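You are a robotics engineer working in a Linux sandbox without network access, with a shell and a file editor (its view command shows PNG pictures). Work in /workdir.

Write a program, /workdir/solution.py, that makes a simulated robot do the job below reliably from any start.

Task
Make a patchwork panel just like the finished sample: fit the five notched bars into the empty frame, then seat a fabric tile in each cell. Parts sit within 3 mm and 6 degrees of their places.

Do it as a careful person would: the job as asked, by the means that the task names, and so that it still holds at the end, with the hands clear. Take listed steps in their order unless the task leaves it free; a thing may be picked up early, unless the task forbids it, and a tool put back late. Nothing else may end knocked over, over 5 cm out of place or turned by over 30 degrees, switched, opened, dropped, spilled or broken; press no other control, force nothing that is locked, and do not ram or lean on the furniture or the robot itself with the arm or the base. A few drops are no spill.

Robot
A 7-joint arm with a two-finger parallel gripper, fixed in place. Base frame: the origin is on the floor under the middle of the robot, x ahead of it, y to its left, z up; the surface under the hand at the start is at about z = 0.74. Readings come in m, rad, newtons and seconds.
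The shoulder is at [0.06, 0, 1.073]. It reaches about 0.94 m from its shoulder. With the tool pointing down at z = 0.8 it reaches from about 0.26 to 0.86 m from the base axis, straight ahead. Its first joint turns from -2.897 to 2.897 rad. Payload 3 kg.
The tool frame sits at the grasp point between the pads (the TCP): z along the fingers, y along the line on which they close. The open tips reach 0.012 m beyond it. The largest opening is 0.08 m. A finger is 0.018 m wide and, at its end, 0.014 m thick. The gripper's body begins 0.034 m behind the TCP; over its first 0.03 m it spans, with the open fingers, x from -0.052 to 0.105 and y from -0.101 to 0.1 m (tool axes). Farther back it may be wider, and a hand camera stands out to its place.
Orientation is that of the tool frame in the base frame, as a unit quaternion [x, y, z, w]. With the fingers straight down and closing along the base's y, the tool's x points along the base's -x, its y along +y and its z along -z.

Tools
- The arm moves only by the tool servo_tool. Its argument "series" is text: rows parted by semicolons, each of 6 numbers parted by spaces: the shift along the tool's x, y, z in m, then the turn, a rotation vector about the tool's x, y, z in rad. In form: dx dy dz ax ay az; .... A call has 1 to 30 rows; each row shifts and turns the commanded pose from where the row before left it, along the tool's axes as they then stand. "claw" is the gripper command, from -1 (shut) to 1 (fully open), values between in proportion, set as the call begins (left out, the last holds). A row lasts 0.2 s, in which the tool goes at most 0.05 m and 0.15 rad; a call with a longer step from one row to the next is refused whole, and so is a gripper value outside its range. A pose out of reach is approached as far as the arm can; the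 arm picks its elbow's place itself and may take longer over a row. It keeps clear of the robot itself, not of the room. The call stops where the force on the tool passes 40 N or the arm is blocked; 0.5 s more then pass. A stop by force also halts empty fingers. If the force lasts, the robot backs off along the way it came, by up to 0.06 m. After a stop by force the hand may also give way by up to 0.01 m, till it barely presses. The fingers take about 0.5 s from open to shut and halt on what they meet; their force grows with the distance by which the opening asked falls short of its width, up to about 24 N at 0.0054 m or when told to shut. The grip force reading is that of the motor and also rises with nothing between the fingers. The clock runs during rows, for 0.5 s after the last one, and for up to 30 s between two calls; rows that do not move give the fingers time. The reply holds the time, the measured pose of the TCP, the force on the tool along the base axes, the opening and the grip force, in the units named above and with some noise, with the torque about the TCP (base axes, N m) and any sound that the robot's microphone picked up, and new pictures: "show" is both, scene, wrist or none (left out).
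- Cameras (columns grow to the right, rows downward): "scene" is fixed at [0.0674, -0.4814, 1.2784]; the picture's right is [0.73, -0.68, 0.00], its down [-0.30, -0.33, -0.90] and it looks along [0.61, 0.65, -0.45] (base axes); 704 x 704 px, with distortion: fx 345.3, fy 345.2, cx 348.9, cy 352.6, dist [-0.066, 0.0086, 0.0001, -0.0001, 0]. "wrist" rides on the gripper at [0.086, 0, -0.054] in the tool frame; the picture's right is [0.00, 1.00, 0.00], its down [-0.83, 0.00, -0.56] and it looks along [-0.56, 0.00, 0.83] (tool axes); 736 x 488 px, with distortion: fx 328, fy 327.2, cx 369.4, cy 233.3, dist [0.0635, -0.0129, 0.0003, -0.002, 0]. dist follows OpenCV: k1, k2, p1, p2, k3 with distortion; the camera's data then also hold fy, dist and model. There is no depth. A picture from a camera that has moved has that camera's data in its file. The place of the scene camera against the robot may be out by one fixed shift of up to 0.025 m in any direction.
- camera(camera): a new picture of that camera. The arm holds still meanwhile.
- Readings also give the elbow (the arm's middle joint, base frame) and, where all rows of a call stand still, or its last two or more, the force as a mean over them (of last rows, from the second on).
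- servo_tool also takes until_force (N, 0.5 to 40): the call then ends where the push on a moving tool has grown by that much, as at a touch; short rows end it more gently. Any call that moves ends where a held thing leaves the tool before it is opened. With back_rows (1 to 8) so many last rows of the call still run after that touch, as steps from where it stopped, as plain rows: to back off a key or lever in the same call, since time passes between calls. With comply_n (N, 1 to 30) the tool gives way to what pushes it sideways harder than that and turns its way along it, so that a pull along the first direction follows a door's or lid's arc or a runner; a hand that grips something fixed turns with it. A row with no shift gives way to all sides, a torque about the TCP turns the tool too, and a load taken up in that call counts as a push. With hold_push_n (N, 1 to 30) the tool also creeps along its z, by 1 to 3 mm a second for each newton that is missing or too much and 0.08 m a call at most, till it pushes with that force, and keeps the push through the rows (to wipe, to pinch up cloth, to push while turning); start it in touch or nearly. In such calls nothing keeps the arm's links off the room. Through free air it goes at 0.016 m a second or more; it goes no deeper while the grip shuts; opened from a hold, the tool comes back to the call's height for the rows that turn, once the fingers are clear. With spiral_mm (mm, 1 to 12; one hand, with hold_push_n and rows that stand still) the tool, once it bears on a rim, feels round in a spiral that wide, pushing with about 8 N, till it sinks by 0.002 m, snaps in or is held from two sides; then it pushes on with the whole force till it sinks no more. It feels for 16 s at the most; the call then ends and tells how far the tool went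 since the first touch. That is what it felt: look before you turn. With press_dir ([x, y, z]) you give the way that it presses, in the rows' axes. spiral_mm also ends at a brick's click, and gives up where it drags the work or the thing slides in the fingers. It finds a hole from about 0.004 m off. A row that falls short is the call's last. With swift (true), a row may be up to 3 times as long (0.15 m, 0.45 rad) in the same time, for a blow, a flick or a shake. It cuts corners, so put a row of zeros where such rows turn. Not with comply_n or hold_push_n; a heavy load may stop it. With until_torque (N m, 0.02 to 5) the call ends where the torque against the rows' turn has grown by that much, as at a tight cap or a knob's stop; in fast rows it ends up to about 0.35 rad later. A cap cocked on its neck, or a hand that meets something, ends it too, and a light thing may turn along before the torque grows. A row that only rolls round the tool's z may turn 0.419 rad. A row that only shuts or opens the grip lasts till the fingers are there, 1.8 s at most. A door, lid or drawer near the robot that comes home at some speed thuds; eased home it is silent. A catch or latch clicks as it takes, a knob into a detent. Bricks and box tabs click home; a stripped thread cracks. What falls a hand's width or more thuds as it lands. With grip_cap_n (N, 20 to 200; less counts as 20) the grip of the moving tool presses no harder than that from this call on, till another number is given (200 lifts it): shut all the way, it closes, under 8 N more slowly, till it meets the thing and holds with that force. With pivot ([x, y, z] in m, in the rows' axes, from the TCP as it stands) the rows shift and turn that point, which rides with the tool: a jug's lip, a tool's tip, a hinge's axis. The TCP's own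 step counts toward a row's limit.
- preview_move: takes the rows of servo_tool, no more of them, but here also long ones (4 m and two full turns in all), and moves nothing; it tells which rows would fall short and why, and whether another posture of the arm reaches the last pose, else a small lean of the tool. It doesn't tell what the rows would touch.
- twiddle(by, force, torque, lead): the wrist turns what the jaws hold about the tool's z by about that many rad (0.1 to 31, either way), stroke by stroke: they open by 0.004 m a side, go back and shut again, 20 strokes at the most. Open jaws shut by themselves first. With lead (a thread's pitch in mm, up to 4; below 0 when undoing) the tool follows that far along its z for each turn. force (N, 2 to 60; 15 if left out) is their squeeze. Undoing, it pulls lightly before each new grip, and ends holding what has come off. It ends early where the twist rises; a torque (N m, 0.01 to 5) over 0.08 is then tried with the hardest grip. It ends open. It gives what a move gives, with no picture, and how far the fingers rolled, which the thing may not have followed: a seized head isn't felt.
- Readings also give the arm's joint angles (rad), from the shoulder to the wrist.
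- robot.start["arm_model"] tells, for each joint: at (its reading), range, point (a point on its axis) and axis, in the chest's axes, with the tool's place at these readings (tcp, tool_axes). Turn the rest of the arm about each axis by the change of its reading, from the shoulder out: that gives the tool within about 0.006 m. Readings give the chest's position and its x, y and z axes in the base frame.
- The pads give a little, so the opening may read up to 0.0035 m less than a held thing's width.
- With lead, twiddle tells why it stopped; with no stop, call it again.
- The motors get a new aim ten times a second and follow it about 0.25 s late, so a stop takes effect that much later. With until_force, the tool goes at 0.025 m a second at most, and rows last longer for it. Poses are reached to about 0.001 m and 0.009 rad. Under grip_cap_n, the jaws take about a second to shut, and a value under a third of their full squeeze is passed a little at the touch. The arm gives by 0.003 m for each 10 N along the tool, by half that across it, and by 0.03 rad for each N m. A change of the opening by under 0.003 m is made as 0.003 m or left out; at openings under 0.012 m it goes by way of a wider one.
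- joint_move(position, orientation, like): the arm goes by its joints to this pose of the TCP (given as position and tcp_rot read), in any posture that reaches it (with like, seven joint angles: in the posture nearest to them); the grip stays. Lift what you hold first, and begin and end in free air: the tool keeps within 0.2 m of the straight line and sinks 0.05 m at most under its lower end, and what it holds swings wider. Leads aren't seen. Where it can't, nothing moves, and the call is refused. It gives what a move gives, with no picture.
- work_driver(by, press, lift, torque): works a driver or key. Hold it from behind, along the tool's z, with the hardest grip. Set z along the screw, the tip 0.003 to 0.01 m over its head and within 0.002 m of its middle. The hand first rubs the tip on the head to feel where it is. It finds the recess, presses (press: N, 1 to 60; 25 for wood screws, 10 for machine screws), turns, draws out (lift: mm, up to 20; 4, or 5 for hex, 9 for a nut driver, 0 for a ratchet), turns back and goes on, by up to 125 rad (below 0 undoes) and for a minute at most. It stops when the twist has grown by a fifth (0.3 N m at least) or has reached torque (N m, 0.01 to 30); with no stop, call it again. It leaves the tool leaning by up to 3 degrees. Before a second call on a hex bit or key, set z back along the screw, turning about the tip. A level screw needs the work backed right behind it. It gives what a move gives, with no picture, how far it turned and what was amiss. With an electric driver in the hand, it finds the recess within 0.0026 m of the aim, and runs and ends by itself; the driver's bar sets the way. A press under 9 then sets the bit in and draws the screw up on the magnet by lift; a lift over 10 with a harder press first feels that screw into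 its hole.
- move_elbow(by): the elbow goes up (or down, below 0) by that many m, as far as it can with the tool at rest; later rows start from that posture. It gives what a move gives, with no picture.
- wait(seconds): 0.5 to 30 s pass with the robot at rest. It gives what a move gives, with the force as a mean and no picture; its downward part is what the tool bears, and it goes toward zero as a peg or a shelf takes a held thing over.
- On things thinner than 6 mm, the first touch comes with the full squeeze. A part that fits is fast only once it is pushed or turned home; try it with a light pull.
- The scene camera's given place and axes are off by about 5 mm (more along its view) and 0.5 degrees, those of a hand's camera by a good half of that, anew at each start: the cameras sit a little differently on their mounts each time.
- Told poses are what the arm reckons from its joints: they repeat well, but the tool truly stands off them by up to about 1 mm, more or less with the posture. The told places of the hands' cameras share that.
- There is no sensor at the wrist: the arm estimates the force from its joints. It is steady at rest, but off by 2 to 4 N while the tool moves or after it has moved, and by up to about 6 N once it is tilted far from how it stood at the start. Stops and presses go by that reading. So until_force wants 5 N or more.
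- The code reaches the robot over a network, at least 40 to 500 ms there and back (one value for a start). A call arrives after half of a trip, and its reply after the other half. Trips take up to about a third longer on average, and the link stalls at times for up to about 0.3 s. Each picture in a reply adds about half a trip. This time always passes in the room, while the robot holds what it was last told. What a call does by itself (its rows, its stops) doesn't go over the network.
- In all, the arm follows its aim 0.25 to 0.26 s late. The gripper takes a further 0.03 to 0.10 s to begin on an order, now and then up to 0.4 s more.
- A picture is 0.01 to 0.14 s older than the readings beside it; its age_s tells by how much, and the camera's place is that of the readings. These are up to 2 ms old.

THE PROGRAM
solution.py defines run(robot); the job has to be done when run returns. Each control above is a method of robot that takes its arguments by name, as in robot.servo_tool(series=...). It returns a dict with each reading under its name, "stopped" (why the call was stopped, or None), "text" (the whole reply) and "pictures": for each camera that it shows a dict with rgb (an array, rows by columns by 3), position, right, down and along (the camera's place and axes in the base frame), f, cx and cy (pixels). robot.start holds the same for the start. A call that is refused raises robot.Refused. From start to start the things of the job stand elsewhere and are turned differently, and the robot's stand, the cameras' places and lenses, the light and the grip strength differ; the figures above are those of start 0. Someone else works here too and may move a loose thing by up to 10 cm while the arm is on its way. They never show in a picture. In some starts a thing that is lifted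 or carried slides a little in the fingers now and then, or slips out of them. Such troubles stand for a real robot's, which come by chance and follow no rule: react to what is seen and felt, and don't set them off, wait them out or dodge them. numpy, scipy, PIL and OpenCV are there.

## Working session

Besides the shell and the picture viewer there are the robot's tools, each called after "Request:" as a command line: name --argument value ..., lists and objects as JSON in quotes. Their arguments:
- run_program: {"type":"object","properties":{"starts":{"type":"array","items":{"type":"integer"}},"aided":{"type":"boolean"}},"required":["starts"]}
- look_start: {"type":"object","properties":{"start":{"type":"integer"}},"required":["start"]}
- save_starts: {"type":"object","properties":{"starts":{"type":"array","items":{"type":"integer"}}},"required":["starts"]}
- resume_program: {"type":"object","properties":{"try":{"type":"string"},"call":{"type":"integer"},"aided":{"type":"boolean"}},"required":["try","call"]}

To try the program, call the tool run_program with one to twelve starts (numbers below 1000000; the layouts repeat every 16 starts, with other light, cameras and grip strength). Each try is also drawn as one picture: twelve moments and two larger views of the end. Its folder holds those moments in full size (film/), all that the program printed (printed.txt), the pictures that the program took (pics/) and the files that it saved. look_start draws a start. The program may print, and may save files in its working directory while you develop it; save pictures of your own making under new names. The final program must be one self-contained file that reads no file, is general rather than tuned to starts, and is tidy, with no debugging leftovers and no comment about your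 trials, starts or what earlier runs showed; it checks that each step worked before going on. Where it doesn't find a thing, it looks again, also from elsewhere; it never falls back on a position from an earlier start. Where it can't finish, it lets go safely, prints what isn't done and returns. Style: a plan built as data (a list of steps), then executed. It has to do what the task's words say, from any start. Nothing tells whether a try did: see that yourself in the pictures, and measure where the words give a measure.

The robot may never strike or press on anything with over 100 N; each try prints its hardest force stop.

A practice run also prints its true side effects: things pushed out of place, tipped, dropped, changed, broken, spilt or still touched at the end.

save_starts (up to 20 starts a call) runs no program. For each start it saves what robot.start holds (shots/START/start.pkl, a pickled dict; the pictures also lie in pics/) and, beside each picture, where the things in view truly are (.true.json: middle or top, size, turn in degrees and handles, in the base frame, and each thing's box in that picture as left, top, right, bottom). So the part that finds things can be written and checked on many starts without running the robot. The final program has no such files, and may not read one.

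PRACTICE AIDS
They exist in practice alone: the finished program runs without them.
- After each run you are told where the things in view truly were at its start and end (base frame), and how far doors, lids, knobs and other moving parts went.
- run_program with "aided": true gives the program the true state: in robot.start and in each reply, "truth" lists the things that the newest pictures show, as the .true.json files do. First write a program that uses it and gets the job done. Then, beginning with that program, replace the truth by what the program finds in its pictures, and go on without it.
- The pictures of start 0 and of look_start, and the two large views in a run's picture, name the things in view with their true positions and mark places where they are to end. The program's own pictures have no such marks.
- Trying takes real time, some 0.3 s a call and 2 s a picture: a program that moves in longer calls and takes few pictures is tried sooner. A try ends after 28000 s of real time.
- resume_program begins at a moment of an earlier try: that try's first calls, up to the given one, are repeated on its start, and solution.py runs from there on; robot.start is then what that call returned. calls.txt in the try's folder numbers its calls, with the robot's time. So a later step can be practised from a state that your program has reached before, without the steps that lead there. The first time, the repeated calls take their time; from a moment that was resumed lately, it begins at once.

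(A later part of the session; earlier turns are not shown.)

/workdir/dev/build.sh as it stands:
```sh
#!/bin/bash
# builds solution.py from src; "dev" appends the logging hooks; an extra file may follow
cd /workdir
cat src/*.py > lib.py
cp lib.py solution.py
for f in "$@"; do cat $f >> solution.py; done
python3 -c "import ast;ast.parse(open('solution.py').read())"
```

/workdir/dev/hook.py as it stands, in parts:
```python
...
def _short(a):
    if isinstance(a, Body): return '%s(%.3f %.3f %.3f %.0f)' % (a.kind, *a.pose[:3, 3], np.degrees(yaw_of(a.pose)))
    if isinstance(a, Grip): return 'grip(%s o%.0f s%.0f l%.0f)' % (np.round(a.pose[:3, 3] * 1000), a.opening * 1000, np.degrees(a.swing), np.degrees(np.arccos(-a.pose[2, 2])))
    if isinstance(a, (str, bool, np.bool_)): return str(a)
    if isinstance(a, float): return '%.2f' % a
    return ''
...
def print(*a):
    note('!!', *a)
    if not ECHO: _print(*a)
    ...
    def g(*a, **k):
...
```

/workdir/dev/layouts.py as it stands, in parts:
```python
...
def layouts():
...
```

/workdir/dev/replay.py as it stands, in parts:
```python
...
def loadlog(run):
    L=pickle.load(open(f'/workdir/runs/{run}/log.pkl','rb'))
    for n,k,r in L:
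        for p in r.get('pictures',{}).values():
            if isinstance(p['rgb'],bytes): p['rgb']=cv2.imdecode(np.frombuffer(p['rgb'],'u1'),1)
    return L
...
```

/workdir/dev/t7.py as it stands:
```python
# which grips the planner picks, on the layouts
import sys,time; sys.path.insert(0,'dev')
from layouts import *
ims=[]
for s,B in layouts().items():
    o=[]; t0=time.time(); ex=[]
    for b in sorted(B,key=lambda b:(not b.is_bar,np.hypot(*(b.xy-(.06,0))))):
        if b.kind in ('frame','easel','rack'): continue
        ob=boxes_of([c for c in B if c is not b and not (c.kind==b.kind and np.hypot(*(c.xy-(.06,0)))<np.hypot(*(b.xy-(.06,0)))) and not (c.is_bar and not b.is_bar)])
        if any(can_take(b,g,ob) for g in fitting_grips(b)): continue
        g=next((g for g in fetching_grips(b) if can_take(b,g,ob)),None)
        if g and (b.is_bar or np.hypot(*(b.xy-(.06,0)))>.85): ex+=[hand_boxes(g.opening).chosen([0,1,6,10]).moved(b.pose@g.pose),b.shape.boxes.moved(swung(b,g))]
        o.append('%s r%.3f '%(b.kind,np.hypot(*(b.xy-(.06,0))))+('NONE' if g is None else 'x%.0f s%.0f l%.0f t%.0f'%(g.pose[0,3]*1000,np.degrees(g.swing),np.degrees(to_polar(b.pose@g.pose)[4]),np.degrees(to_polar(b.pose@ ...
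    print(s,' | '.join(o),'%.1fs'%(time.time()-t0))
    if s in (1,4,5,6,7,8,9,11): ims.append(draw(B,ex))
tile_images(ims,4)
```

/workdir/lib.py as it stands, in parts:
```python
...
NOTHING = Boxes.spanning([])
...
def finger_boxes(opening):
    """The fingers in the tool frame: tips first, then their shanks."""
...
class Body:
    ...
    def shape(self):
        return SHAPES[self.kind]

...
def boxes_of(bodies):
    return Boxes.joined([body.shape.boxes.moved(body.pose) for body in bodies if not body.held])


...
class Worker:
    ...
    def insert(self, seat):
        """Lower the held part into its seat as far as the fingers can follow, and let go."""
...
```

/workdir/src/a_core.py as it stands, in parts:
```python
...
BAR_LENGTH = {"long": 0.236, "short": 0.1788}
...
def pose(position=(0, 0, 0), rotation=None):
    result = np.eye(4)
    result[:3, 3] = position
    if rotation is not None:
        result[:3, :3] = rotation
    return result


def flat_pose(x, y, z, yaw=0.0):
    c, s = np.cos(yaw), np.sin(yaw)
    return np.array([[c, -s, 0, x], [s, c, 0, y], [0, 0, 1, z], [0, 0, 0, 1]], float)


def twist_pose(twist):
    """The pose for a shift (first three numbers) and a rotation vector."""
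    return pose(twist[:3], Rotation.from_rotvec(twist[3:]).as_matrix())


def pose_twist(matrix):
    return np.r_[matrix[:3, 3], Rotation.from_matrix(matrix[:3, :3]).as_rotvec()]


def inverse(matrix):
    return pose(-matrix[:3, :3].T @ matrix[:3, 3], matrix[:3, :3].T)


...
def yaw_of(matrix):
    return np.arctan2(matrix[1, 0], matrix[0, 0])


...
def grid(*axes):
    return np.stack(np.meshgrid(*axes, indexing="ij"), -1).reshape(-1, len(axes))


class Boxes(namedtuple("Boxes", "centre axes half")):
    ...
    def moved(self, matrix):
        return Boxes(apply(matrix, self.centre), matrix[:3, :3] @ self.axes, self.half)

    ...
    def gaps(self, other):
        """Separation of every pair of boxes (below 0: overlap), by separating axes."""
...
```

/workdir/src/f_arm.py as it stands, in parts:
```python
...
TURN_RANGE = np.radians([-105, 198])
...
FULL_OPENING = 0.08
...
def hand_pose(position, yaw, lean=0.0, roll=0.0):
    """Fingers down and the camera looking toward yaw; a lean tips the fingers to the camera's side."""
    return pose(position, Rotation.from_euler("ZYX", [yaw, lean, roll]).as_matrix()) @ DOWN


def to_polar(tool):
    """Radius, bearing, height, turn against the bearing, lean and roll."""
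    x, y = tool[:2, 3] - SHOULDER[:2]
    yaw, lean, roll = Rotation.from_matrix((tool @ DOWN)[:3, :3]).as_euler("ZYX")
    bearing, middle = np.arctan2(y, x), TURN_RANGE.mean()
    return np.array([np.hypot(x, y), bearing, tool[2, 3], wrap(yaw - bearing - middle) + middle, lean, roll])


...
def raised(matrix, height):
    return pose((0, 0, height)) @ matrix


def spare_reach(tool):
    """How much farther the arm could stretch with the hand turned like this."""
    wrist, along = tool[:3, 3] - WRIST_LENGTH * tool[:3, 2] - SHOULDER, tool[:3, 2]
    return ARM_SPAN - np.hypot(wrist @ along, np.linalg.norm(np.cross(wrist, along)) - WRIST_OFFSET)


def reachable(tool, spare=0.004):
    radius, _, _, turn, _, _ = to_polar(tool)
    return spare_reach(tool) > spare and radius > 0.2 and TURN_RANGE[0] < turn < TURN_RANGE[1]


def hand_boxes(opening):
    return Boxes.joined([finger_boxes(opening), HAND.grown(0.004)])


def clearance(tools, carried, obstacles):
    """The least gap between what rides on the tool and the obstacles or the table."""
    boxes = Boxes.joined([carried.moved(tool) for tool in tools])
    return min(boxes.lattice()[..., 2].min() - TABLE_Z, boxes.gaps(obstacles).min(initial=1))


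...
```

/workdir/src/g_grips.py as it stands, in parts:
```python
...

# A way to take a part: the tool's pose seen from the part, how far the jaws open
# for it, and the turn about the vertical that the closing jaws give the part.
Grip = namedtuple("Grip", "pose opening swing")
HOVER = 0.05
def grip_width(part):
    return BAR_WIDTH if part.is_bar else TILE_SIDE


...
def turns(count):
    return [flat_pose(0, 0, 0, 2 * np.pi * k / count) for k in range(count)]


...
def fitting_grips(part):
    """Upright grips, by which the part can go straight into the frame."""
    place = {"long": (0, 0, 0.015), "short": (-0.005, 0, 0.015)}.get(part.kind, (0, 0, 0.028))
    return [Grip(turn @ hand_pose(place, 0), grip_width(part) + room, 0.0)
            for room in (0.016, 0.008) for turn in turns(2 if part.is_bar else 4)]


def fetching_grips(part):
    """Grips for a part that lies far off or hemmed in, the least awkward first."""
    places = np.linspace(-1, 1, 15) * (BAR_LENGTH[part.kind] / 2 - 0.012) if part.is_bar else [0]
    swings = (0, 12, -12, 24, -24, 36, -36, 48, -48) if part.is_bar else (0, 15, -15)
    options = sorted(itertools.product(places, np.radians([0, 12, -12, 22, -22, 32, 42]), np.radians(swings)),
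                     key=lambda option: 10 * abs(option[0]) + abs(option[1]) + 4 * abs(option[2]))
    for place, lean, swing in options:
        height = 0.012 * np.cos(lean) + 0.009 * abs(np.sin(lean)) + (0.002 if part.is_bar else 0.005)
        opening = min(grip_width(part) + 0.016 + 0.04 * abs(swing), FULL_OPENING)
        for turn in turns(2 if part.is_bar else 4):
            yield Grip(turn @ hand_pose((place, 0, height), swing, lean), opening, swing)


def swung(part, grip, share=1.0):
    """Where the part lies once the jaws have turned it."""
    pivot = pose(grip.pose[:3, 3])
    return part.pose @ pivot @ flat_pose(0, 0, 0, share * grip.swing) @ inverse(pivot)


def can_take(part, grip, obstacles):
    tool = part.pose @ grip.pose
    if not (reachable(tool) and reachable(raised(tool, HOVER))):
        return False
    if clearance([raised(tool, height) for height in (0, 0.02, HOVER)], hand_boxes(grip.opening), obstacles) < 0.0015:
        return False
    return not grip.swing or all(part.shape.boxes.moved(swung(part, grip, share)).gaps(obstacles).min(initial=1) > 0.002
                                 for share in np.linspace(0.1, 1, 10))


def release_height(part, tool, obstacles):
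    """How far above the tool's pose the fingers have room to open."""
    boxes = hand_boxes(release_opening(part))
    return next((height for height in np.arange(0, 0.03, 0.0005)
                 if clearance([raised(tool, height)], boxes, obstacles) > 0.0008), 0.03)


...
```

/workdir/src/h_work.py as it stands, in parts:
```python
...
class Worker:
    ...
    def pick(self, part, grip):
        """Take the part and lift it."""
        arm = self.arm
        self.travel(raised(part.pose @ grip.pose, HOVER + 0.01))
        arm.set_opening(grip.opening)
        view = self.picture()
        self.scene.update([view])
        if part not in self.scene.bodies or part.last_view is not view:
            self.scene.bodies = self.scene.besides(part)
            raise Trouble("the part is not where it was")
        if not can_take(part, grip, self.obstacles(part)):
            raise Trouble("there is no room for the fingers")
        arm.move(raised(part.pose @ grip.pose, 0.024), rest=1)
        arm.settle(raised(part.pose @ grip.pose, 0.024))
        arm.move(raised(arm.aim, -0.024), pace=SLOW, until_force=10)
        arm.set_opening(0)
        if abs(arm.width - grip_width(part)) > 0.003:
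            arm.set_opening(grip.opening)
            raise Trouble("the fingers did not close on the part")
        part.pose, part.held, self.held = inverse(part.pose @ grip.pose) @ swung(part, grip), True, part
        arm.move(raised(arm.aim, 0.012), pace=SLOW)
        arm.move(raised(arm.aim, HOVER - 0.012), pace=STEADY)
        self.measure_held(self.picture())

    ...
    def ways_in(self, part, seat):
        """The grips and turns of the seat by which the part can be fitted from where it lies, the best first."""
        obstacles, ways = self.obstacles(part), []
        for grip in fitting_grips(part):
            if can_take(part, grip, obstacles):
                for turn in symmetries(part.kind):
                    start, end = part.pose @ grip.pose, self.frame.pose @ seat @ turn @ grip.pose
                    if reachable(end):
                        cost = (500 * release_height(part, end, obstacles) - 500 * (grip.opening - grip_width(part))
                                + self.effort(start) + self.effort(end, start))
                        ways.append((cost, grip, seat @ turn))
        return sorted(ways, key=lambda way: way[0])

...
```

View /tmp/a.png

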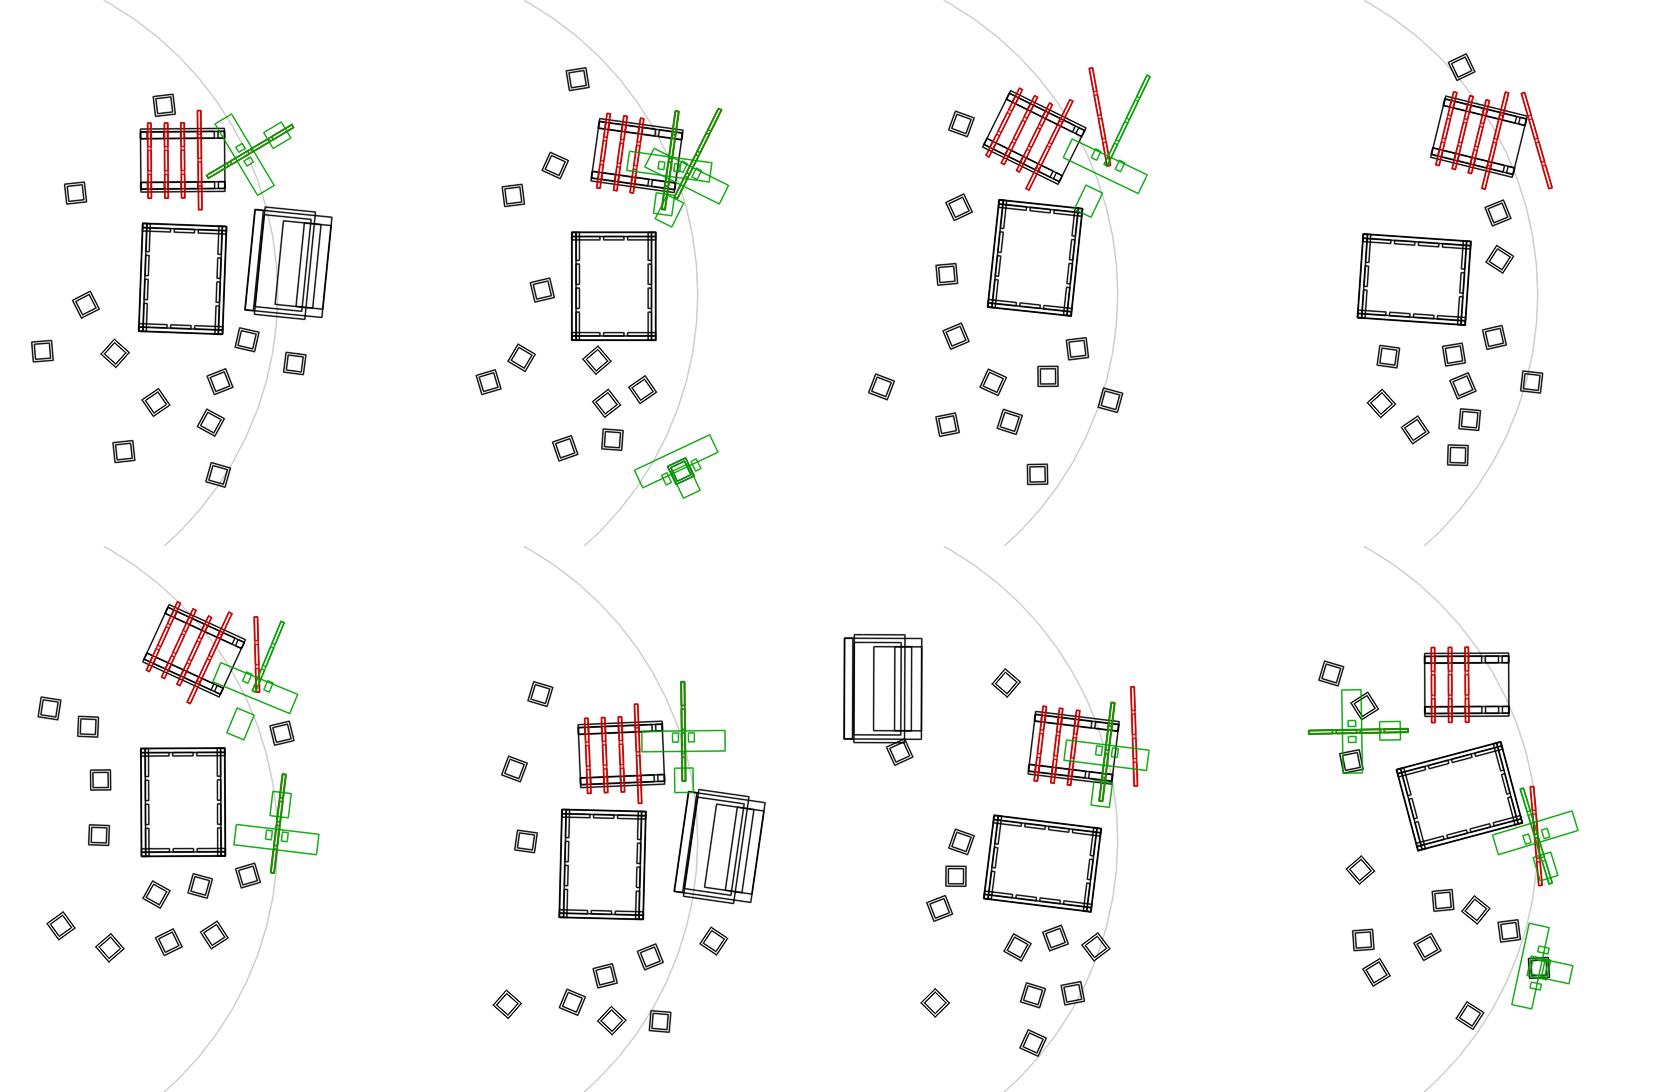

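```bash
cd /workdir && python3 - <<'E'
p='src/g_grips.py'; s=open(p).read()
s=s.replace('''# A way to take a part: the tool's pose seen from the part, how far the jaws open
# for it, and the turn about the vertical that the closing jaws give the part.
Grip = namedtuple("Grip", "pose opening swing")''','''# A way to take a part: the tool's pose seen from the part before and after the
# jaws close (they may draw the part in and turn it), and how far they open.
Grip = namedtuple("Grip", "before after opening")''')
s=s.replace('''    return [Grip(turn @ hand_pose(place, 0), grip_width(part) + room, 0.0)
''','''    return [Grip(turn @ hand_pose(place, 0), turn @ hand_pose(place, 0), grip_width(part) + room)
''')
i=s.index("def fetching_grips"); j=s.index("def release_height")
s=s[:i]+'''def fetching_grips(part):
    """Grips for a part that lies far off or hemmed in, the least awkward first."""
    if part.is_bar:
        places, drags = np.linspace(-1, 1, 13) * (BAR_LENGTH[part.kind] / 2 - 0.015), np.linspace(-0.026, 0.026, 5)
    else:
        places, drags = np.linspace(-0.012, 0.012, 3), np.linspace(-0.01, 0.01, 3)
    options = grid(places, drags, np.radians(np.arange(-24, 43, 6)), np.radians(np.arange(-48, 49, 8)))
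    for place, drag, lean, swing in options[np.argsort(abs(options) @ (1 / places[-1], 0.7 / drags[-1], 1, 4))]:
        height = 0.012 * np.cos(lean) + 0.009 * abs(np.sin(lean)) + (0.002 if part.is_bar else 0.005)
        opening = min(grip_width(part) + 0.016 + 0.04 * abs(swing) + 2 * abs(drag), FULL_OPENING)
        hand = hand_pose((0, 0, height), 0, lean)
        for turn in turns(2 if part.is_bar else 4):
            yield Grip(turn @ flat_pose(place, 0, 0, swing) @ flat_pose(0, drag, 0) @ hand,
                       turn @ flat_pose(place, 0, 0) @ hand, opening)


def can_take(part, grip, obstacles):
    """Whether the arm gets there, the open fingers have room, and the part can follow the closing jaws."""
    tool = part.pose @ grip.before
    if not (reachable(tool) and reachable(raised(tool, HOVER))):
        return False
    if finger_boxes(grip.opening).moved(grip.before).gaps(part.shape.boxes).min() < 0.003:
        return False
    if clearance([raised(tool, height) for height in (0, 0.02, HOVER)], hand_boxes(grip.opening), obstacles) < 0.0015:
        return False
    slide = pose_twist(grip.before @ inverse(grip.after))
    return np.allclose(slide, 0) or all(
        part.shape.boxes.moved(part.pose @ twist_pose(share * slide)).gaps(obstacles).min(initial=1) > 0.001
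        for share in np.linspace(0.2, 1, 9))


'''+s[j:]
open(p,'w').write(s)
p='src/h_work.py'; s=open(p).read()
s=s.replace("inverse(part.pose @ grip.pose) @ swung(part, grip)","inverse(grip.after)").replace("seat @ turn @ grip.pose","seat @ turn @ grip.after").replace("grip.pose","grip.before")
open(p,'w').write(s)
p='src/f_arm.py'; s=open(p).read()
s=s.replace('''    radius, _, _, turn, _, _ = to_polar(tool)
    return spare_reach(tool) > spare and radius > 0.2 and TURN_RANGE[0] < turn < TURN_RANGE[1]''','''    if spare_reach(tool) < spare:
        return False
    radius, _, _, turn, _, _ = to_polar(tool)
    return radius > 0.2 and TURN_RANGE[0] < turn < TURN_RANGE[1]''')
open(p,'w').write(s)
p='dev/hook.py'; s=open(p).read()
s=s.replace("return 'grip(%s o%.0f s%.0f l%.0f)' % (np.round(a.pose[:3, 3] * 1000), a.opening * 1000, np.degrees(a.swing), np.degrees(np.arccos(-a.pose[2, 2])))","return 'grip(%s o%.0f s%.0f l%.0f)' % (np.round(a.before[:3, 3] * 1000), a.opening * 1000, np.degrees(yaw_of(a.before @ inverse(a.after))), np.degrees(np.arcsin(a.before[2, 0])))")
s=s.replace("inverse(part.pose @ grip.pose) @ swung(part, grip)","inverse(grip.after)")
open(p,'w').write(s)
p='dev/t7.py'; s=open(p).read()
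s=s.replace("swung(b,g)","b.pose@g.before@inverse(g.after)").replace("'x%.0f s%.0f l%.0f t%.0f'%(g.pose[0,3]*1000,np.degrees(g.swing),","'x%.0f d%.0f s%.0f l%.0f t%.0f'%(1000*np.hypot(*g.after[:2,3]),1000*np.linalg.norm((g.before-g.after)[:3,3]),np.degrees(yaw_of(g.before@inverse(g.after))),").replace("g.pose","g.before")
open(p,'w').write(s)
E
dev/build.sh dev/hook.py; python3 dev/t7.py
```

```text
0 long r0.740 x17 d0 s0 l0 t-18 | blue r0.814 x0 d0 s0 l-6 t-10 0.0s
1 long r0.809 x0 d0 s-0 l6 t186 | red r0.857 x0 d0 s8 l-24 t12 0.0s
2 long r0.637 x17 d0 s0 l0 t153 | red r0.820 x0 d0 s-0 l12 t197 | red r0.861 x0 d0 s-8 l24 t184 0.0s
3 long r0.803 x34 d0 s0 l6 t-102 | red r0.806 x0 d0 s0 l-6 t37 | blue r0.829 x0 d0 s0 l-18 t31 0.0s
4 long r0.801 x0 d0 s0 l-6 t59 | long r0.868 x34 d0 s0 l-24 t42 | two-colour r0.869 x0 d0 s0 l42 t144 0.0s
5 long r0.868 x103 d26 s-8 l-24 t69 | two-colour r0.822 x0 d0 s-0 l12 t183 0.4s
6 long r0.878 NONE | blue r0.813 x0 d0 s0 l-6 t8 | blue r0.822 x0 d0 s-0 l12 t164 1.0s
7 long r0.803 x0 d13 s0 l0 t-100 | short r0.871 x74 d13 s-8 l-24 t57 | blue r0.849 x0 d0 s-0 l24 t176 0.3s
8 long r0.809 x0 d0 s-0 l-18 t72 | two-colour r0.831 x0 d0 s0 l-18 t26 | blue r0.872 NONE 0.4s
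9 long r0.803 x0 d0 s0 l-6 t68 | long r0.875 NONE | blue r0.351 x12 d0 s0 l-24 t80 1.4s
10 long r0.830 x0 d0 s0 l-24 t57 | long r0.863 x86 d0 s0 l-24 t64 | two-colour r0.851 x0 d0 s0 l24 t168 0.1s
11 long r0.455 x17 d0 s0 l0 t145 | long r0.797 x0 d13 s0 l0 t-86 | two-colour r0.858 x0 d0 s-8 l24 t196 0.0s
12 red r0.830 x0 d0 s-0 l12 t182 | yellow r0.847 x0 d0 s-0 l24 t158 0.0s
13  0.0s
14 two-colour r0.834 x0 d0 s0 l18 t195 | blue r0.854 x0 d0 s-0 l24 t175 0.0s
15 short r0.822 x0 d0 s0 l-12 t38 | short r0.847 x0 d0 s0 l-24 t40 0.0s
```

```bash
cd /workdir && cat > /tmp/v.py <<'E'
import sys,time; sys.path.insert(0,'dev')
from layouts import *
import lib
A=layouts()
for s,k in ((6,'long'),(9,'long'),(8,'blue'),(5,'long')):
    B=[b for b in A[s] if not (s==9 and b.kind=='easel')]
    b=max((b for b in B if b.kind==k),key=lambda b:np.hypot(*(b.xy-(.06,0))))
    ob=boxes_of([c for c in B if c is not b and c.kind!=k]); R=[]; st=Counter()
    for g in fetching_grips(b):
        t=b.pose@g.before; sp=spare_reach(t)
        if sp<-.012: continue
        p=to_polar(t); why=''
        if not TURN_RANGE[0]<p[3]<TURN_RANGE[1]: why+='turn '
        if finger_boxes(g.opening).moved(g.before).gaps(b.shape.boxes).min()<.003: why+='fingers '
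        if clearance([t],hand_boxes(g.opening),NOTHING)<.0015: why+='table '
        elif clearance([t],hand_boxes(g.opening),ob)<.0015: why+='things '
        sl=pose_twist(g.before@inverse(g.after))
        if min(b.shape.boxes.moved(b.pose@twist_pose(x*sl)).gaps(ob).min() for x in (.2,.6,1))<.001: why+='sweep'
        st[why]+=1; R.append((why,-sp,'x%.0f d%.0f s%.0f l%.0f t%.0f'%(1000*g.after[0,3],1000*np.linalg.norm((g.before-g.after)[:3,3]),np.degrees(yaw_of(g.before@inverse(g.after))),np.degrees(p[4]),np.degrees(p[3]))))
    print(s,k,b.xy)
    for w in st:
        if len(w.split())<2:
            for r in sorted(r for r in R if r[0]==w)[:3]: print('  ',repr(w),st[w],'%.4f'%-r[1],r[2])
E
python3 /tmp/v.py; python3 -c "
import sys; sys.path.insert(0,'dev')
from replay import *
L=loadlog('012_start0'); print(L[0][2]['arm_model'])"; grep -n "reach\|preview" runs/003_start0/printed.txt | head -20
```

```text
6 long [0.8579 0.3664]
   'turn ' 66 0.0117 x86 d13 s-48 l42 t218
   'turn ' 66 0.0116 x69 d13 s-48 l42 t217
   'turn ' 66 0.0115 x103 d13 s-48 l42 t220
   'things ' 8 -0.0097 x103 d13 s-48 l-24 t40
   'things ' 8 -0.0097 x86 d13 s-48 l-24 t38
   'things ' 8 -0.0101 x69 d13 s-48 l-24 t37
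   'sweep' 17 0.0082 x103 d13 s48 l42 t137
   'sweep' 17 0.0031 x103 d13 s48 l36 t137
   'sweep' 17 -0.0012 x103 d0 s48 l42 t136
9 long [0.8993 0.2478]
   'things ' 39 0.0069 x103 d26 s-32 l-24 t49
   'things ' 39 0.0067 x103 d13 s-48 l-24 t33
   'things ' 39 0.0052 x86 d26 s-32 l-24 t48
   'turn ' 55 0.0233 x103 d13 s-48 l36 t213
   'turn ' 55 0.0213 x103 d0 s-48 l42 t214
   'turn ' 55 0.0158 x103 d0 s-48 l36 t214
   '' 9 -0.0008 x103 d0 s-48 l-24 t34
   '' 9 -0.0026 x86 d0 s-48 l-24 t33
   '' 9 -0.0047 x69 d0 s-48 l-24 t32
   'sweep' 26 0.0064 x86 d13 s48 l36 t130
   'sweep' 26 0.0023 x69 d13 s48 l36 t128
   'sweep' 26 0.0007 x86 d13 s48 l30 t130
8 blue [ 0.8984 -0.2395]
   'things ' 228 0.0286 x-12 d10 s8 l42 t171
   'things ' 228 0.0284 x-12 d10 s-0 l42 t163
   'things ' 228 0.0277 x-12 d10 s16 l42 t179
   'turn ' 17 0.0158 x-0 d10 s-40 l42 t212
   'turn ' 17 0.0146 x-12 d10 s48 l42 t211
   'turn ' 17 0.0098 x-0 d10 s-32 l42 t220
   'fingers ' 3 0.0018 x12 d10 s32 l42 t195
   'fingers ' 3 -0.0033 x12 d10 s32 l36 t195
   'fingers ' 3 -0.0112 x12 d10 s32 l30 t195
5 long [0.8175 0.4228]
   'things ' 114 0.0241 x103 d26 s-32 l-24 t45
   'things ' 114 0.0210 x86 d26 s-32 l-24 t43
   'things ' 114 0.0197 x86 d13 s-48 l-24 t28
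   '' 100 0.0230 x103 d13 s-48 l-24 t29
   '' 100 0.0195 x103 d13 s-40 l-24 t37
   '' 100 0.0164 x86 d13 s-40 l-24 t36
   'turn ' 285 0.0452 x103 d13 s-48 l42 t209
   'turn ' 285 0.0407 x103 d13 s-40 l42 t217
   'turn ' 285 0.0399 x103 d13 s-48 l36 t209
   'sweep' 66 0.0197 x103 d13 s48 l36 t126
   'sweep' 66 0.0146 x103 d13 s48 l30 t126
   'sweep' 66 0.0110 x103 d13 s40 l42 t118
   'fingers ' 12 0.0058 x52 d26 s-48 l-18 t25
   'fingers ' 12 0.0008 x34 d26 s-40 l-18 t32
   'fingers ' 12 -0.0001 x86 d26 s-48 l-24 t30
{'at': [0.99397, -0.03578, 0.00192, 2.19283, -0.00052, 0.98629, 0.99536], 'range': [[-2.86234, 2.86234], [-1.72788, 1.72788], [-2.86234, 2.86234], [0.10472, 3.03687], [-2.86234, 2.86234], [-0.57596, 3.12414], [-3.64774, 2.07694]], 'point': [[0.06, 0.0, 0.0], [0.06, 0.0, 0.0], [0.0538, -0.0095, 0.3158], [0.0987, 0.0597, 0.3187], [0.2975, 0.3665, 0.175], [0.2975, 0.3665, 0.175], [0.3452, 0.4401, 0.0679]], 'axis': [[0.0, 0.0, 1.0], [-0.8382, 0.5453, 0.0], [-0.0195, -0.03, 0.9994], [-0.8392, 0.5438, -0.0001], [0.453, 0.6991, -0.5532], [-0.8394, 0.5436, -0.0005], [-0.0006, -0.0017, -1.0]], 'slides': [False, False, False, False, False, False, False], 'tcp': [0.3452, 0.44, -0.0321], 'tool_axes': [[-1.0, -0.0008, 0.0006], [-0.0008, 1.0, -0.0017], [-0.0006, -0.0017, -1.0]]}
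49:would fall short: row 1, 2 (row 1: the arm is stretched; short by 0.04 m and 0.0 rad; no clear posture reaches the last pose from here)
```

Request:
run_program --starts '[0,29]'

```text
start 0: the program ran to its end; ended at 1286 s after 729 calls; force stops 0; side effects: none; picture: runs/013_start0/film.png
truly, at the start (base frame, m): empty panel frame middle [0.671, 0.052, 0.752], turned -84.0 degrees; long lattice bar middle [0.767, 0.216, 0.747], turned -1.0 degrees; long lattice bar middle [0.724, 0.381, 0.762], turned -92.0 degrees; short lattice bar middle [0.684, 0.383, 0.762], turned -92.0 degrees; short lattice bar middle [0.644, 0.384, 0.762], turned -92.0 degrees; short lattice bar middle [0.604, 0.386, 0.762], turned -92.0 degrees; red fabric tile middle [0.512, -0.323, 0.752], turned -147.0 degrees; two-colour fabric tile middle [0.483, -0.127, 0.752], turned 163.0 degrees; two-colour fabric tile middle [0.648, -0.149, 0.752], turned 127.0 degrees; red fabric tile middle [0.537, -0.215, 0.752], turned -29.0 degrees; yellow fabric tile middle [0.408, 0.3, 0.752], turned 22.0 degrees; blue fabric tile middle [0.865, -0.121, 0.752], turned -108.0 degrees; blue fabric tile middle [0.43, 0.406, 0.752], turned -1.0 degrees; yellow fabric tile middle [0.338, -0.085, 0.752], turned -165.0 degrees; red fabric tile middle [0.468, -0.011, 0.752], turned -57.0 degrees; two-colour fabric tile middle [0.502, 0.194, 0.752], turned 130.0 degrees
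truly, at the end (base frame, m): empty panel frame middle [0.67, 0.048, 0.752], turned -83.0 degrees; long lattice bar middle [0.642, 0.045, 0.757], turned -83.0 degrees; long lattice bar middle [0.699, 0.051, 0.757], turned -83.0 degrees; short lattice bar middle [0.677, -0.009, 0.757], turned -173.0 degrees; short lattice bar middle [0.67, 0.048, 0.757], turned -173.0 degrees; short lattice bar middle [0.664, 0.105, 0.757], turned -173.0 degrees; red fabric tile middle [0.512, -0.323, 0.752], turned -147.0 degrees; two-colour fabric tile middle [0.616, 0.012, 0.762], turned -173.0 degrees; two-colour fabric tile middle [0.731, 0.026, 0.762], turned -83.0 degrees; red fabric tile middle [0.717, 0.139, 0.762], turned 7.0 degrees; yellow fabric tile middle [0.408, 0.3, 0.752], turned 22.0 degrees; blue fabric tile middle [0.865, -0.121, 0.752], turned -108.0 degrees; blue fabric tile middle [0.43, 0.406, 0.752], turned -1.0 degrees; yellow fabric tile middle [0.338, -0.085, 0.752], turned -165.0 degrees; red fabric tile middle [0.603, 0.126, 0.762], turned -83.0 degrees; two-colour fabric tile middle [0.673, 0.031, 0.777], turned -115.0 degrees
two-colour tile in row 3, column 3: the part does not go in
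two-colour tile in row 3, column 3: the arm was stopped: stopped in row 5: the held thing left the tool; the commanded pose is now the measured one
two-colour tile in row 1, column 2: the part does not go in
two-colour tile in row 1, column 2: the part does not go in
two-colour tile in row 1, column 2: the part does not go in
two-colour tile in row 1, column 2: the part does not go in
two-colour tile in row 3, column 2: no such part is in sight
two-colour tile in row 3, column 2: no such part is in sight
two-colour tile in row 3, column 2: no such part is in sight
two-colour tile in row 3, column 2: no such part is in sight
two-colour tile in row 3, column 2: no such part is in sight
Traceback (most recent call last):
  File "solution.py", line 1433, in run
    try: _run(logged)
         ~~~~^^^^^^^^
  File "solution.py", line 1352, in run
    persist(worker, step.name, worker.fit, step.kind, step.seat)
    ~~~~~~~^^^^^^^^^^^^^^^^^^^^^^^^^^^^^^^^^^^^^^^^^^^^^^^^^^^^^
  File "solution.py", line 1343, in persist
    raise Trouble(f"gave up on: {name}")
<run_path>.Trouble: gave up on: two-colour tile in row 3, column 2

start 29: the program ran to its end; ended at 925 s after 638 calls; force stops 0; side effects: panel tile10 is still touched; picture: runs/013_start29/film.png
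truly, at the start (base frame, m): empty panel frame middle [0.628, 0.028, 0.752], turned 162.0 degrees; long lattice bar middle [0.74, 0.322, 0.762], turned -85.0 degrees; long lattice bar middle [0.701, 0.318, 0.762], turned -85.0 degrees; short lattice bar middle [0.661, 0.315, 0.762], turned -85.0 degrees; short lattice bar middle [0.621, 0.311, 0.762], turned -85.0 degrees; short lattice bar middle [0.581, 0.308, 0.762], turned -85.0 degrees; red fabric tile middle [0.779, -0.233, 0.752], turned -57.0 degrees; two-colour fabric tile middle [0.664, -0.171, 0.752], turned -122.0 degrees; two-colour fabric tile middle [0.566, -0.206, 0.752], turned -96.0 degrees; red fabric tile middle [0.695, -0.297, 0.752], turned 122.0 degrees; yellow fabric tile middle [0.385, 0.383, 0.752], turned 32.0 degrees; blue fabric tile middle [0.692, -0.403, 0.752], turned -5.0 degrees; blue fabric tile middle [0.604, 0.48, 0.752], turned 116.0 degrees; yellow fabric tile middle [0.41, -0.354, 0.752], turned 98.0 degrees; red fabric tile middle [0.611, -0.352, 0.752], turned 54.0 degrees; two-colour fabric tile middle [0.615, -0.278, 0.752], turned -87.0 degrees
truly, at the end (base frame, m): empty panel frame middle [0.628, 0.028, 0.752], turned 162.0 degrees; long lattice bar middle [0.637, 0.055, 0.757], turned -18.0 degrees; long lattice bar middle [0.619, 0.001, 0.757], turned -18.0 degrees; short lattice bar middle [0.683, 0.011, 0.757], turned -108.0 degrees; short lattice bar middle [0.628, 0.028, 0.757], turned -108.0 degrees; short lattice bar middle [0.573, 0.045, 0.757], turned -108.0 degrees; red fabric tile middle [0.779, -0.233, 0.752], turned -57.0 degrees; two-colour fabric tile middle [0.583, -0.017, 0.762], turned 162.0 degrees; two-colour fabric tile middle [0.638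, -0.036, 0.762], turned -108.0 degrees; red fabric tile middle [0.695, -0.297, 0.752], turned 122.0 degrees; yellow fabric tile middle [0.385, 0.383, 0.752], turned 32.0 degrees; blue fabric tile middle [0.692, -0.403, 0.752], turned -5.0 degrees; blue fabric tile middle [0.604, 0.48, 0.752], turned 116.0 degrees; yellow fabric tile middle [0.41, -0.354, 0.752], turned 98.0 degrees; red fabric tile middle [0.563, 0.108, 0.762], turned 72.0 degrees; two-colour fabric tile middle [0.673, 0.073, 0.762], turned -18.0 degrees
two-colour tile in row 3, column 3: the part does not go in
two-colour tile in row 3, column 3: the part does not go in
two-colour tile in row 3, column 3: the arm was stopped: stopped in row 6: the held thing left the tool; the commanded pose is now the measured one
two-colour tile in row 3, column 2: no such part is in sight
two-colour tile in row 3, column 2: no such part is in sight
two-colour tile in row 3, column 2: the part does not go in
two-colour tile in row 3, column 2: the part does not go in
two-colour tile in row 3, column 2: the part does not go in
Traceback (most recent call last):
  File "solution.py", line 1433, in run
    try: _run(logged)
         ~~~~^^^^^^^^
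  File "solution.py", line 1352, in run
    persist(worker, step.name, worker.fit, step.kind, step.seat)
    ~~~~~~~^^^^^^^^^^^^^^^^^^^^^^^^^^^^^^^^^^^^^^^^^^^^^^^^^^^^^
  File "solution.py", line 1343, in persist
    raise Trouble(f"gave up on: {name}")
<run_path>.Trouble: gave up on: two-colour tile in row 3, column 2
```

```bash
cd /workdir && cut -c1-170 runs/013_start0/trace.txt | tail -n +4 | head -120
```

```text
  28 fit long
  28  fetch long(0.765 0.217 0.740 -1)
  28   pick long(0.765 0.217 0.740 -1) grip([17.  0. 14.] o24 s0 l0)
  37    measure_held -> 0.91 w7.4 [1.5 0.3 -1.1 | -0 -11 2]
  37   park
  41    let_go 0.02
  44  pick long(0.660 0.230 0.740 -1) grip([ 0.  0. 15.] o24 s0 l0)
  54   measure_held -> 0.96 w7.7 [0.2 0.3 -0.7 | 0 -7 1]
  54  insert
  57   sight -> 0.94 0.98 [-0.2 -0.5 40.9 | -1 12 -4] hand [-0.5 -0.0 0.6 | 0 10 -2] F[0.0, 0.8, -0.2]
  59   sight -> 0.93 0.94 [-0.8 -0.0 17.0 | -2 -0 -4] hand [-0.5 -0.0 0.6 | -0 10 -2] F[0.0, 0.0, 2.3]
  61   sight -> 0.94 0.91 [-0.1 0.6 16.9 | -1 -0 4] hand [-0.5 -0.0 0.6 | 0 10 -2] F[0.2, 1.2, 1.2]
  63   sight -> 0.96 0.92 [0.7 -0.1 16.9 | -1 -0 4] hand [-0.5 -0.0 0.6 | 0 10 -2] F[-0.4, 2.0, 0.6]
  65   STOP stopped in row 8: the force on the tool changed by as much as was asked; the commanded pose now lies on the ro [2.1, -0.7, 2.0] 0.0077
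  66   sight -> 1.00 0.89 [0.4 0.3 6.8 | 4 -51 -3] hand [-0.1 -0.0 0.8 | -0 -41 -1] F[1.8, -0.3, 1.3]
  68   sight -> 0.98 0.93 [0.9 -0.1 24.4 | 6 -52 -3] hand [-0.0 -0.0 0.7 | -0 -43 -1] F[0.5, 2.4, 1.8]
  70   sight -> 0.95 0.92 [-0.6 0.3 17.4 | -7 -1 -3] hand [-0.1 -0.0 0.7 | -0 -42 -1] F[0.2, -1.6, 1.0]
  72   sight -> 0.95 0.95 [0.1 -0.4 17.4 | -2 6 6] hand [-0.1 -0.0 0.8 | -0 -41 -1] F[0.6, -0.3, 1.4]
  74   sight -> 0.96 0.95 [0.1 -0.3 17.3 | 4 -2 -3] hand [-0.0 -0.0 0.7 | -0 -42 -1] F[1.5, 0.4, 0.6]
  77   sight -> 0.92 0.85 [0.2 0.2 0.3 | 5 -5 -3] hand [0.0 -0.0 0.6 | -0 -45 -2] F[0.5, 0.1, 3.6]
  77   let_go 0.02
  81  seated -> True 0.98 [0.1 -0.1 0.3 | -1 0 -2]
  81 fit long
  81  pick long(0.722 0.380 0.755 -92) grip([ 0.  0. 15.] o24 s0 l0)
  92   measure_held -> 0.87 w7.7 [0.2 -0.4 -0.1 | 0 -1 3]
  92  insert
  94   sight -> 0.95 1.00 [-0.4 0.0 40.0 | 1 5 -1] hand [-0.1 -0.0 -0.1 | 0 1 -0] F[1.5, -2.0, 2.1]
  96   sight -> 0.99 1.00 [0.3 0.1 16.8 | 1 5 -2] hand [-0.1 0.0 -0.1 | 0 1 -1] F[0.8, -0.3, 3.0]
  98   sight -> 0.97 1.00 [0.3 0.4 -0.1 | 1 0 -3] hand [-0.1 -0.0 -0.2 | 0 0 -1] F[1.5, 1.2, 4.4]
  98   let_go 0.02
 102  seated -> True 1.00 [0.2 0.2 -0.6 | -1 2 -3]
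 102 fit short
 102  pick short(0.602 0.386 0.755 -92) grip([ 5. -0. 15.] o24 s0 l0)
 113   measure_held -> 0.89 w7.4 [-0.0 -0.3 -0.2 | -0 15 -1]
 113  insert
 115   sight -> 0.93 0.95 [0.2 2.0 39.7 | -7 -15 0] hand [-0.0 0.0 -0.4 | 0 -20 0] F[1.0, 0.9, -0.7]
 117   sight -> 1.00 0.85 [0.0 -0.0 17.8 | 1 11 1] hand [-0.0 0.0 0.3 | 0 -10 1] F[0.7, -0.3, 1.5]
 119   sight -> 0.99 0.72 [0.1 0.1 0.6 | 1 12 0] hand [-0.0 0.0 0.2 | 0 -9 1] F[1.2, 2.8, 1.3]
 119   let_go 0.02
 123  seated -> True 1.00 [-1.0 -0.5 -1.9 | -18 15 1]
 123 fit short
 123  pick short(0.643 0.384 0.755 -92) grip([ 5. -0. 15.] o24 s0 l0)
 134   measure_held -> 0.85 w7.4 [0.0 -0.3 0.4 | -0 8 1]
 134  insert
 136   sight -> 0.91 0.85 [0.8 1.7 40.5 | -4 7 -3] hand [-0.0 -0.0 -0.2 | 0 1 -0] F[2.8, 1.0, 0.6]
 138   sight -> 1.00 0.81 [-0.1 -0.2 16.5 | 1 -3 5] hand [-0.0 -0.0 -0.3 | 0 -0 -0] F[3.1, -0.1, 1.5]
 140   sight -> 1.00 0.85 [-1.2 0.3 16.6 | 1 -5 -3] hand [-0.0 -0.0 -0.4 | 0 -2 -1] F[2.4, 0.6, 1.3]
 142   sight -> 1.00 0.84 [0.3 0.1 16.6 | -4 1 -4] hand [-0.0 -0.0 -0.4 | 0 -2 -1] F[3.1, 1.1, 0.5]
 144   sight -> 1.00 0.77 [0.8 -0.3 0.5 | -4 2 -3] hand [-0.0 -0.0 -0.5 | 0 -2 0] F[2.1, -0.7, 2.3]
 144   let_go 0.02
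 148  seated -> True 0.98 [-0.1 -0.1 -1.7 | 0 12 -4]
 148 fit short
 148  pick short(0.683 0.382 0.755 -92) grip([ 5. -0. 15.] o24 s0 l0)
 158   measure_held -> 0.87 w7.4 [-0.0 -0.4 -0.2 | -0 19 -1]
 158  insert
 160   sight -> 1.00 0.88 [0.4 1.7 40.4 | -5 -20 3] hand [-0.0 0.0 0.1 | 0 -22 1] F[0.9, 3.2, -0.8]
 162   sight -> 1.00 0.89 [-0.2 -0.1 17.3 | 3 6 -3] hand [-0.0 0.0 0.2 | 0 -20 1] F[2.2, 0.8, 1.4]
 163   STOP stopped in row 9: the force on the tool changed by as much as was asked; the commanded pose now lies on the ro [0.4, 2.1, 2.6] 0.0074
 164   sight -> 1.00 0.83 [-0.3 0.1 5.6 | 4 7 -3] hand [-0.0 0.0 0.3 | 0 -19 1] F[0.6, 2.3, 2.2]
 166   sight -> 0.99 0.86 [-0.1 -0.2 19.8 | 3 4 -3] hand [-0.0 0.0 0.1 | 0 -21 1] F[1.2, 0.6, -0.3]
 168   sight -> 1.00 0.85 [-0.2 -0.1 17.5 | -3 -0 -4] hand [-0.0 0.0 0.2 | 0 -20 1] F[0.2, 0.5, 0.1]
 169   STOP stopped in row 9: the force on the tool changed by as much as was asked; the commanded pose now lies on the ro [0.6, -0.6, -0.7] 0.0074
 170   sight -> 1.00 0.86 [-0.4 0.1 5.4 | -2 6 -3] hand [-0.0 0.0 0.3 | -0 -14 2] F[1.0, -0.7, -0.8]
 172   sight -> 0.99 0.85 [-0.2 -0.1 19.7 | -3 6 -3] hand [-0.0 0.0 0.2 | -0 -14 2] F[-0.7, -0.6, -1.3]
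 174   sight -> 1.00 0.87 [-0.2 0.7 16.6 | 3 -2 4] hand [-0.0 0.0 0.2 | -0 -15 2] F[-1.1, -1.5, 1.0]
 176   sight -> 1.00 0.89 [-0.3 -0.6 16.5 | 3 -2 4] hand [-0.0 0.0 0.2 | -0 -15 2] F[0.2, -1.9, 1.4]
 178   sight -> 1.00 0.87 [1.1 -0.2 17.8 | -3 6 -6] hand [-0.0 0.0 0.2 | -0 -14 1] F[-0.2, -1.9, 0.5]
 181   sight -> 1.00 0.75 [0.1 -0.3 0.0 | -2 6 1] hand [-0.0 0.0 0.2 | -0 -11 0] F[0.7, -0.4, 1.3]
 181   let_go 0.02
 185  seated -> True 0.96 [-1.1 -0.1 -2.1 | -1 15 0]
 185 fit red
 185  pick red(0.467 -0.012 0.740 33) grip([ 0.  0. 28.] o64 s0 l0)
 195   measure_held -> 0.91 w47.1 [0.4 0.4 -0.6 | 0 3 -2]
 195  insert
 197   sight -> 0.95 0.93 [-1.7 -0.5 40.1 | 2 2 9] hand [-0.0 -0.0 -0.1 | 0 1 0] F[0.0, -0.4, -2.0]
 199   sight -> 0.95 0.92 [0.1 -0.3 17.0 | -5 -3 0] hand [0.0 0.0 -0.1 | 0 2 1] F[2.0, 0.3, 2.2]
 201   sight -> 0.90 0.86 [0.7 -0.8 0.7 | -4 -5 -1] hand [0.0 0.0 -0.1 | 1 0 1] F[2.4, 0.0, 3.1]
 201   let_go 0.05
 205  seated -> True 0.83 [2.4 -0.8 -0.2 | -5 -19 -2]
 205 fit red
 205  pick red(0.536 -0.215 0.740 -28) grip([ 0.  0. 28.] o64 s0 l0)
 215   measure_held -> 0.91 w47.1 [0.9 0.3 -0.2 | -0 7 0]
 215  insert
 217   sight -> 0.94 0.78 [-1.9 -0.0 41.0 | 4 -5 5] hand [-0.0 -0.0 -0.0 | -0 -1 1] F[0.9, 0.3, -0.4]
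 219   sight -> 0.92 0.80 [0.5 -0.1 16.7 | -0 3 5] hand [-0.0 -0.0 -0.0 | -0 -0 1] F[1.9, -1.3, 0.7]
 221   sight -> 0.93 0.82 [0.7 -0.2 16.5 | -1 3 -5] hand [-0.0 -0.0 -0.0 | -1 0 1] F[2.3, -1.3, 0.1]
 223   sight -> 0.92 0.82 [0.0 0.1 16.9 | -1 3 -4] hand [-0.0 -0.0 -0.0 | -1 -0 1] F[1.0, -1.5, 0.9]
 224   STOP stopped in row 7: the force on the tool changed by as much as was asked; the commanded pose now lies on the ro [2.2, 0.4, 1.5] 0.0471
 225   sight -> 0.94 0.93 [0.1 -0.1 10.8 | -1 -9 -1] hand [0.0 0.0 -0.2 | -1 -9 1] F[3.7, 1.3, 1.1]
 227   sight -> 0.92 0.72 [-0.0 0.0 19.0 | -3 2 -3] hand [-0.0 -0.0 -0.0 | -1 -1 1] F[1.0, 0.1, -1.9]
 229   sight -> 0.92 0.78 [-0.0 -0.1 17.2 | -2 2 6] hand [-0.0 -0.0 -0.0 | -1 -0 1] F[0.6, 0.3, -0.9]
 231   sight -> 0.84 0.82 [0.9 -0.4 1.0 | -1 -40 5] hand [0.6 0.0 0.6 | -1 -43 0] F[1.0, -2.0, 2.0]
 231   let_go 0.05
 235  seated -> True 0.80 [0.4 -0.9 -0.7 | -14 -17 -5]
 235 fit two-colour
 235  pick two-colour(0.483 -0.128 0.740 -17) grip([ 0.  0. 28.] o64 s0 l0)
 245   measure_held -> 0.94 w47.1 [0.3 0.3 0.1 | -0 3 1]
 245  insert
 247   sight -> 0.92 0.82 [-1.3 -0.6 40.4 | -2 -15 1] hand [0.0 0.0 0.1 | -0 -7 1] F[0.0, -0.9, 0.8]
 249   sight -> 0.85 0.81 [-0.3 0.0 17.2 | -2 8 0] hand [-0.0 0.0 0.0 | -1 0 1] F[1.2, -0.3, 0.7]
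 251   sight -> 0.32 0.73 [0.5 -0.6 0.1 | -2 6 1] hand [0.0 0.0 -0.0 | -1 -0 1] F[5.0, 0.4, 2.1]
 251   let_go 0.05
 255  seated -> True 0.89 [0.9 0.5 -1.0 | 17 -20 8]
 255 fit two-colour
 255  pick two-colour(0.502 0.193 0.740 -50) grip([ 0.  0. 28.] o64 s0 l0)
 258   update gone yellow(0.407 0.299 0.740 22) new
 266   measure_held -> 0.93 w47.1 [-0.4 1.0 -0.8 | -6 0 -2]
 266  insert
 268   sight -> 0.93 0.79 [0.1 2.4 41.6 | -6 5 4] hand [0.1 -0.1 -0.1 | -5 -0 -1] F[1.0, 1.1, 0.8]
 270   sight -> 0.83 0.81 [0.4 0.2 16.4 | 18 -2 2] hand [-0.1 0.4 -0.2 | 14 0 -2] F[0.6, 0.5, 1.6]
 271   STOP stopped in row 5: the force on the tool changed by as much as was asked; the commanded pose now lies on the ro [-0.3, -0.3, 2.9] 0.0471
 272   sight -> 0.88 0.77 [0.5 0.2 12.9 | 11 -1 3] hand [-0.0 0.2 -0.1 | 7 0 -2] F[-0.1, -0.3, 2.4]
 274   sight -> 0.87 0.81 [0.5 0.3 18.9 | 14 -1 3] hand [-0.0 0.2 -0.1 | 10 0 -2] F[0.4, -0.1, -0.4]
 276   sight -> 0.83 0.80 [0.3 0.1 17.0 | 5 -1 -8] hand [-0.0 0.3 -0.2 | 13 1 -3] F[1.3, 0.0, 0.1]
 277   STOP stopped in row 5: the force on the tool changed by as much as was asked; the commanded pose now lies on the ro [-0.1, -1.0, 1.5] 0.0471
 278   sight -> 0.88 0.80 [-0.3 0.1 12.7 | -12 -0 -8] hand [-0.1 -0.3 0.3 | -4 1 -3] F[0.1, -1.1, 1.1]
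 280   sight -> 0.85 0.81 [-0.6 -0.1 18.0 | 3 -0 -9] hand [0.0 0.3 -0.1 | 11 1 -5] F[0.5, 0.8, -1.5]
 282   sight -> 0.86 0.81 [0.7 -0.2 17.9 | -3 6 -1] hand [0.0 0.3 -0.1 | 11 1 -5] F[0.8, 0.4, -0.8]
 284   sight -> 0.86 0.80 [0.2 0.6 16.8 | 0 -6 -2] hand [0.0 0.4 -0.2 | 15 1 -7] F[1.4, -0.1, 0.3]
 286   sight -> 0.86 0.81 [0.3 0.7 16.8 | -0 -6 -3] hand [0.0 0.4 -0.2 | 14 0 -7] F[1.3, 0.0, 0.5]
```

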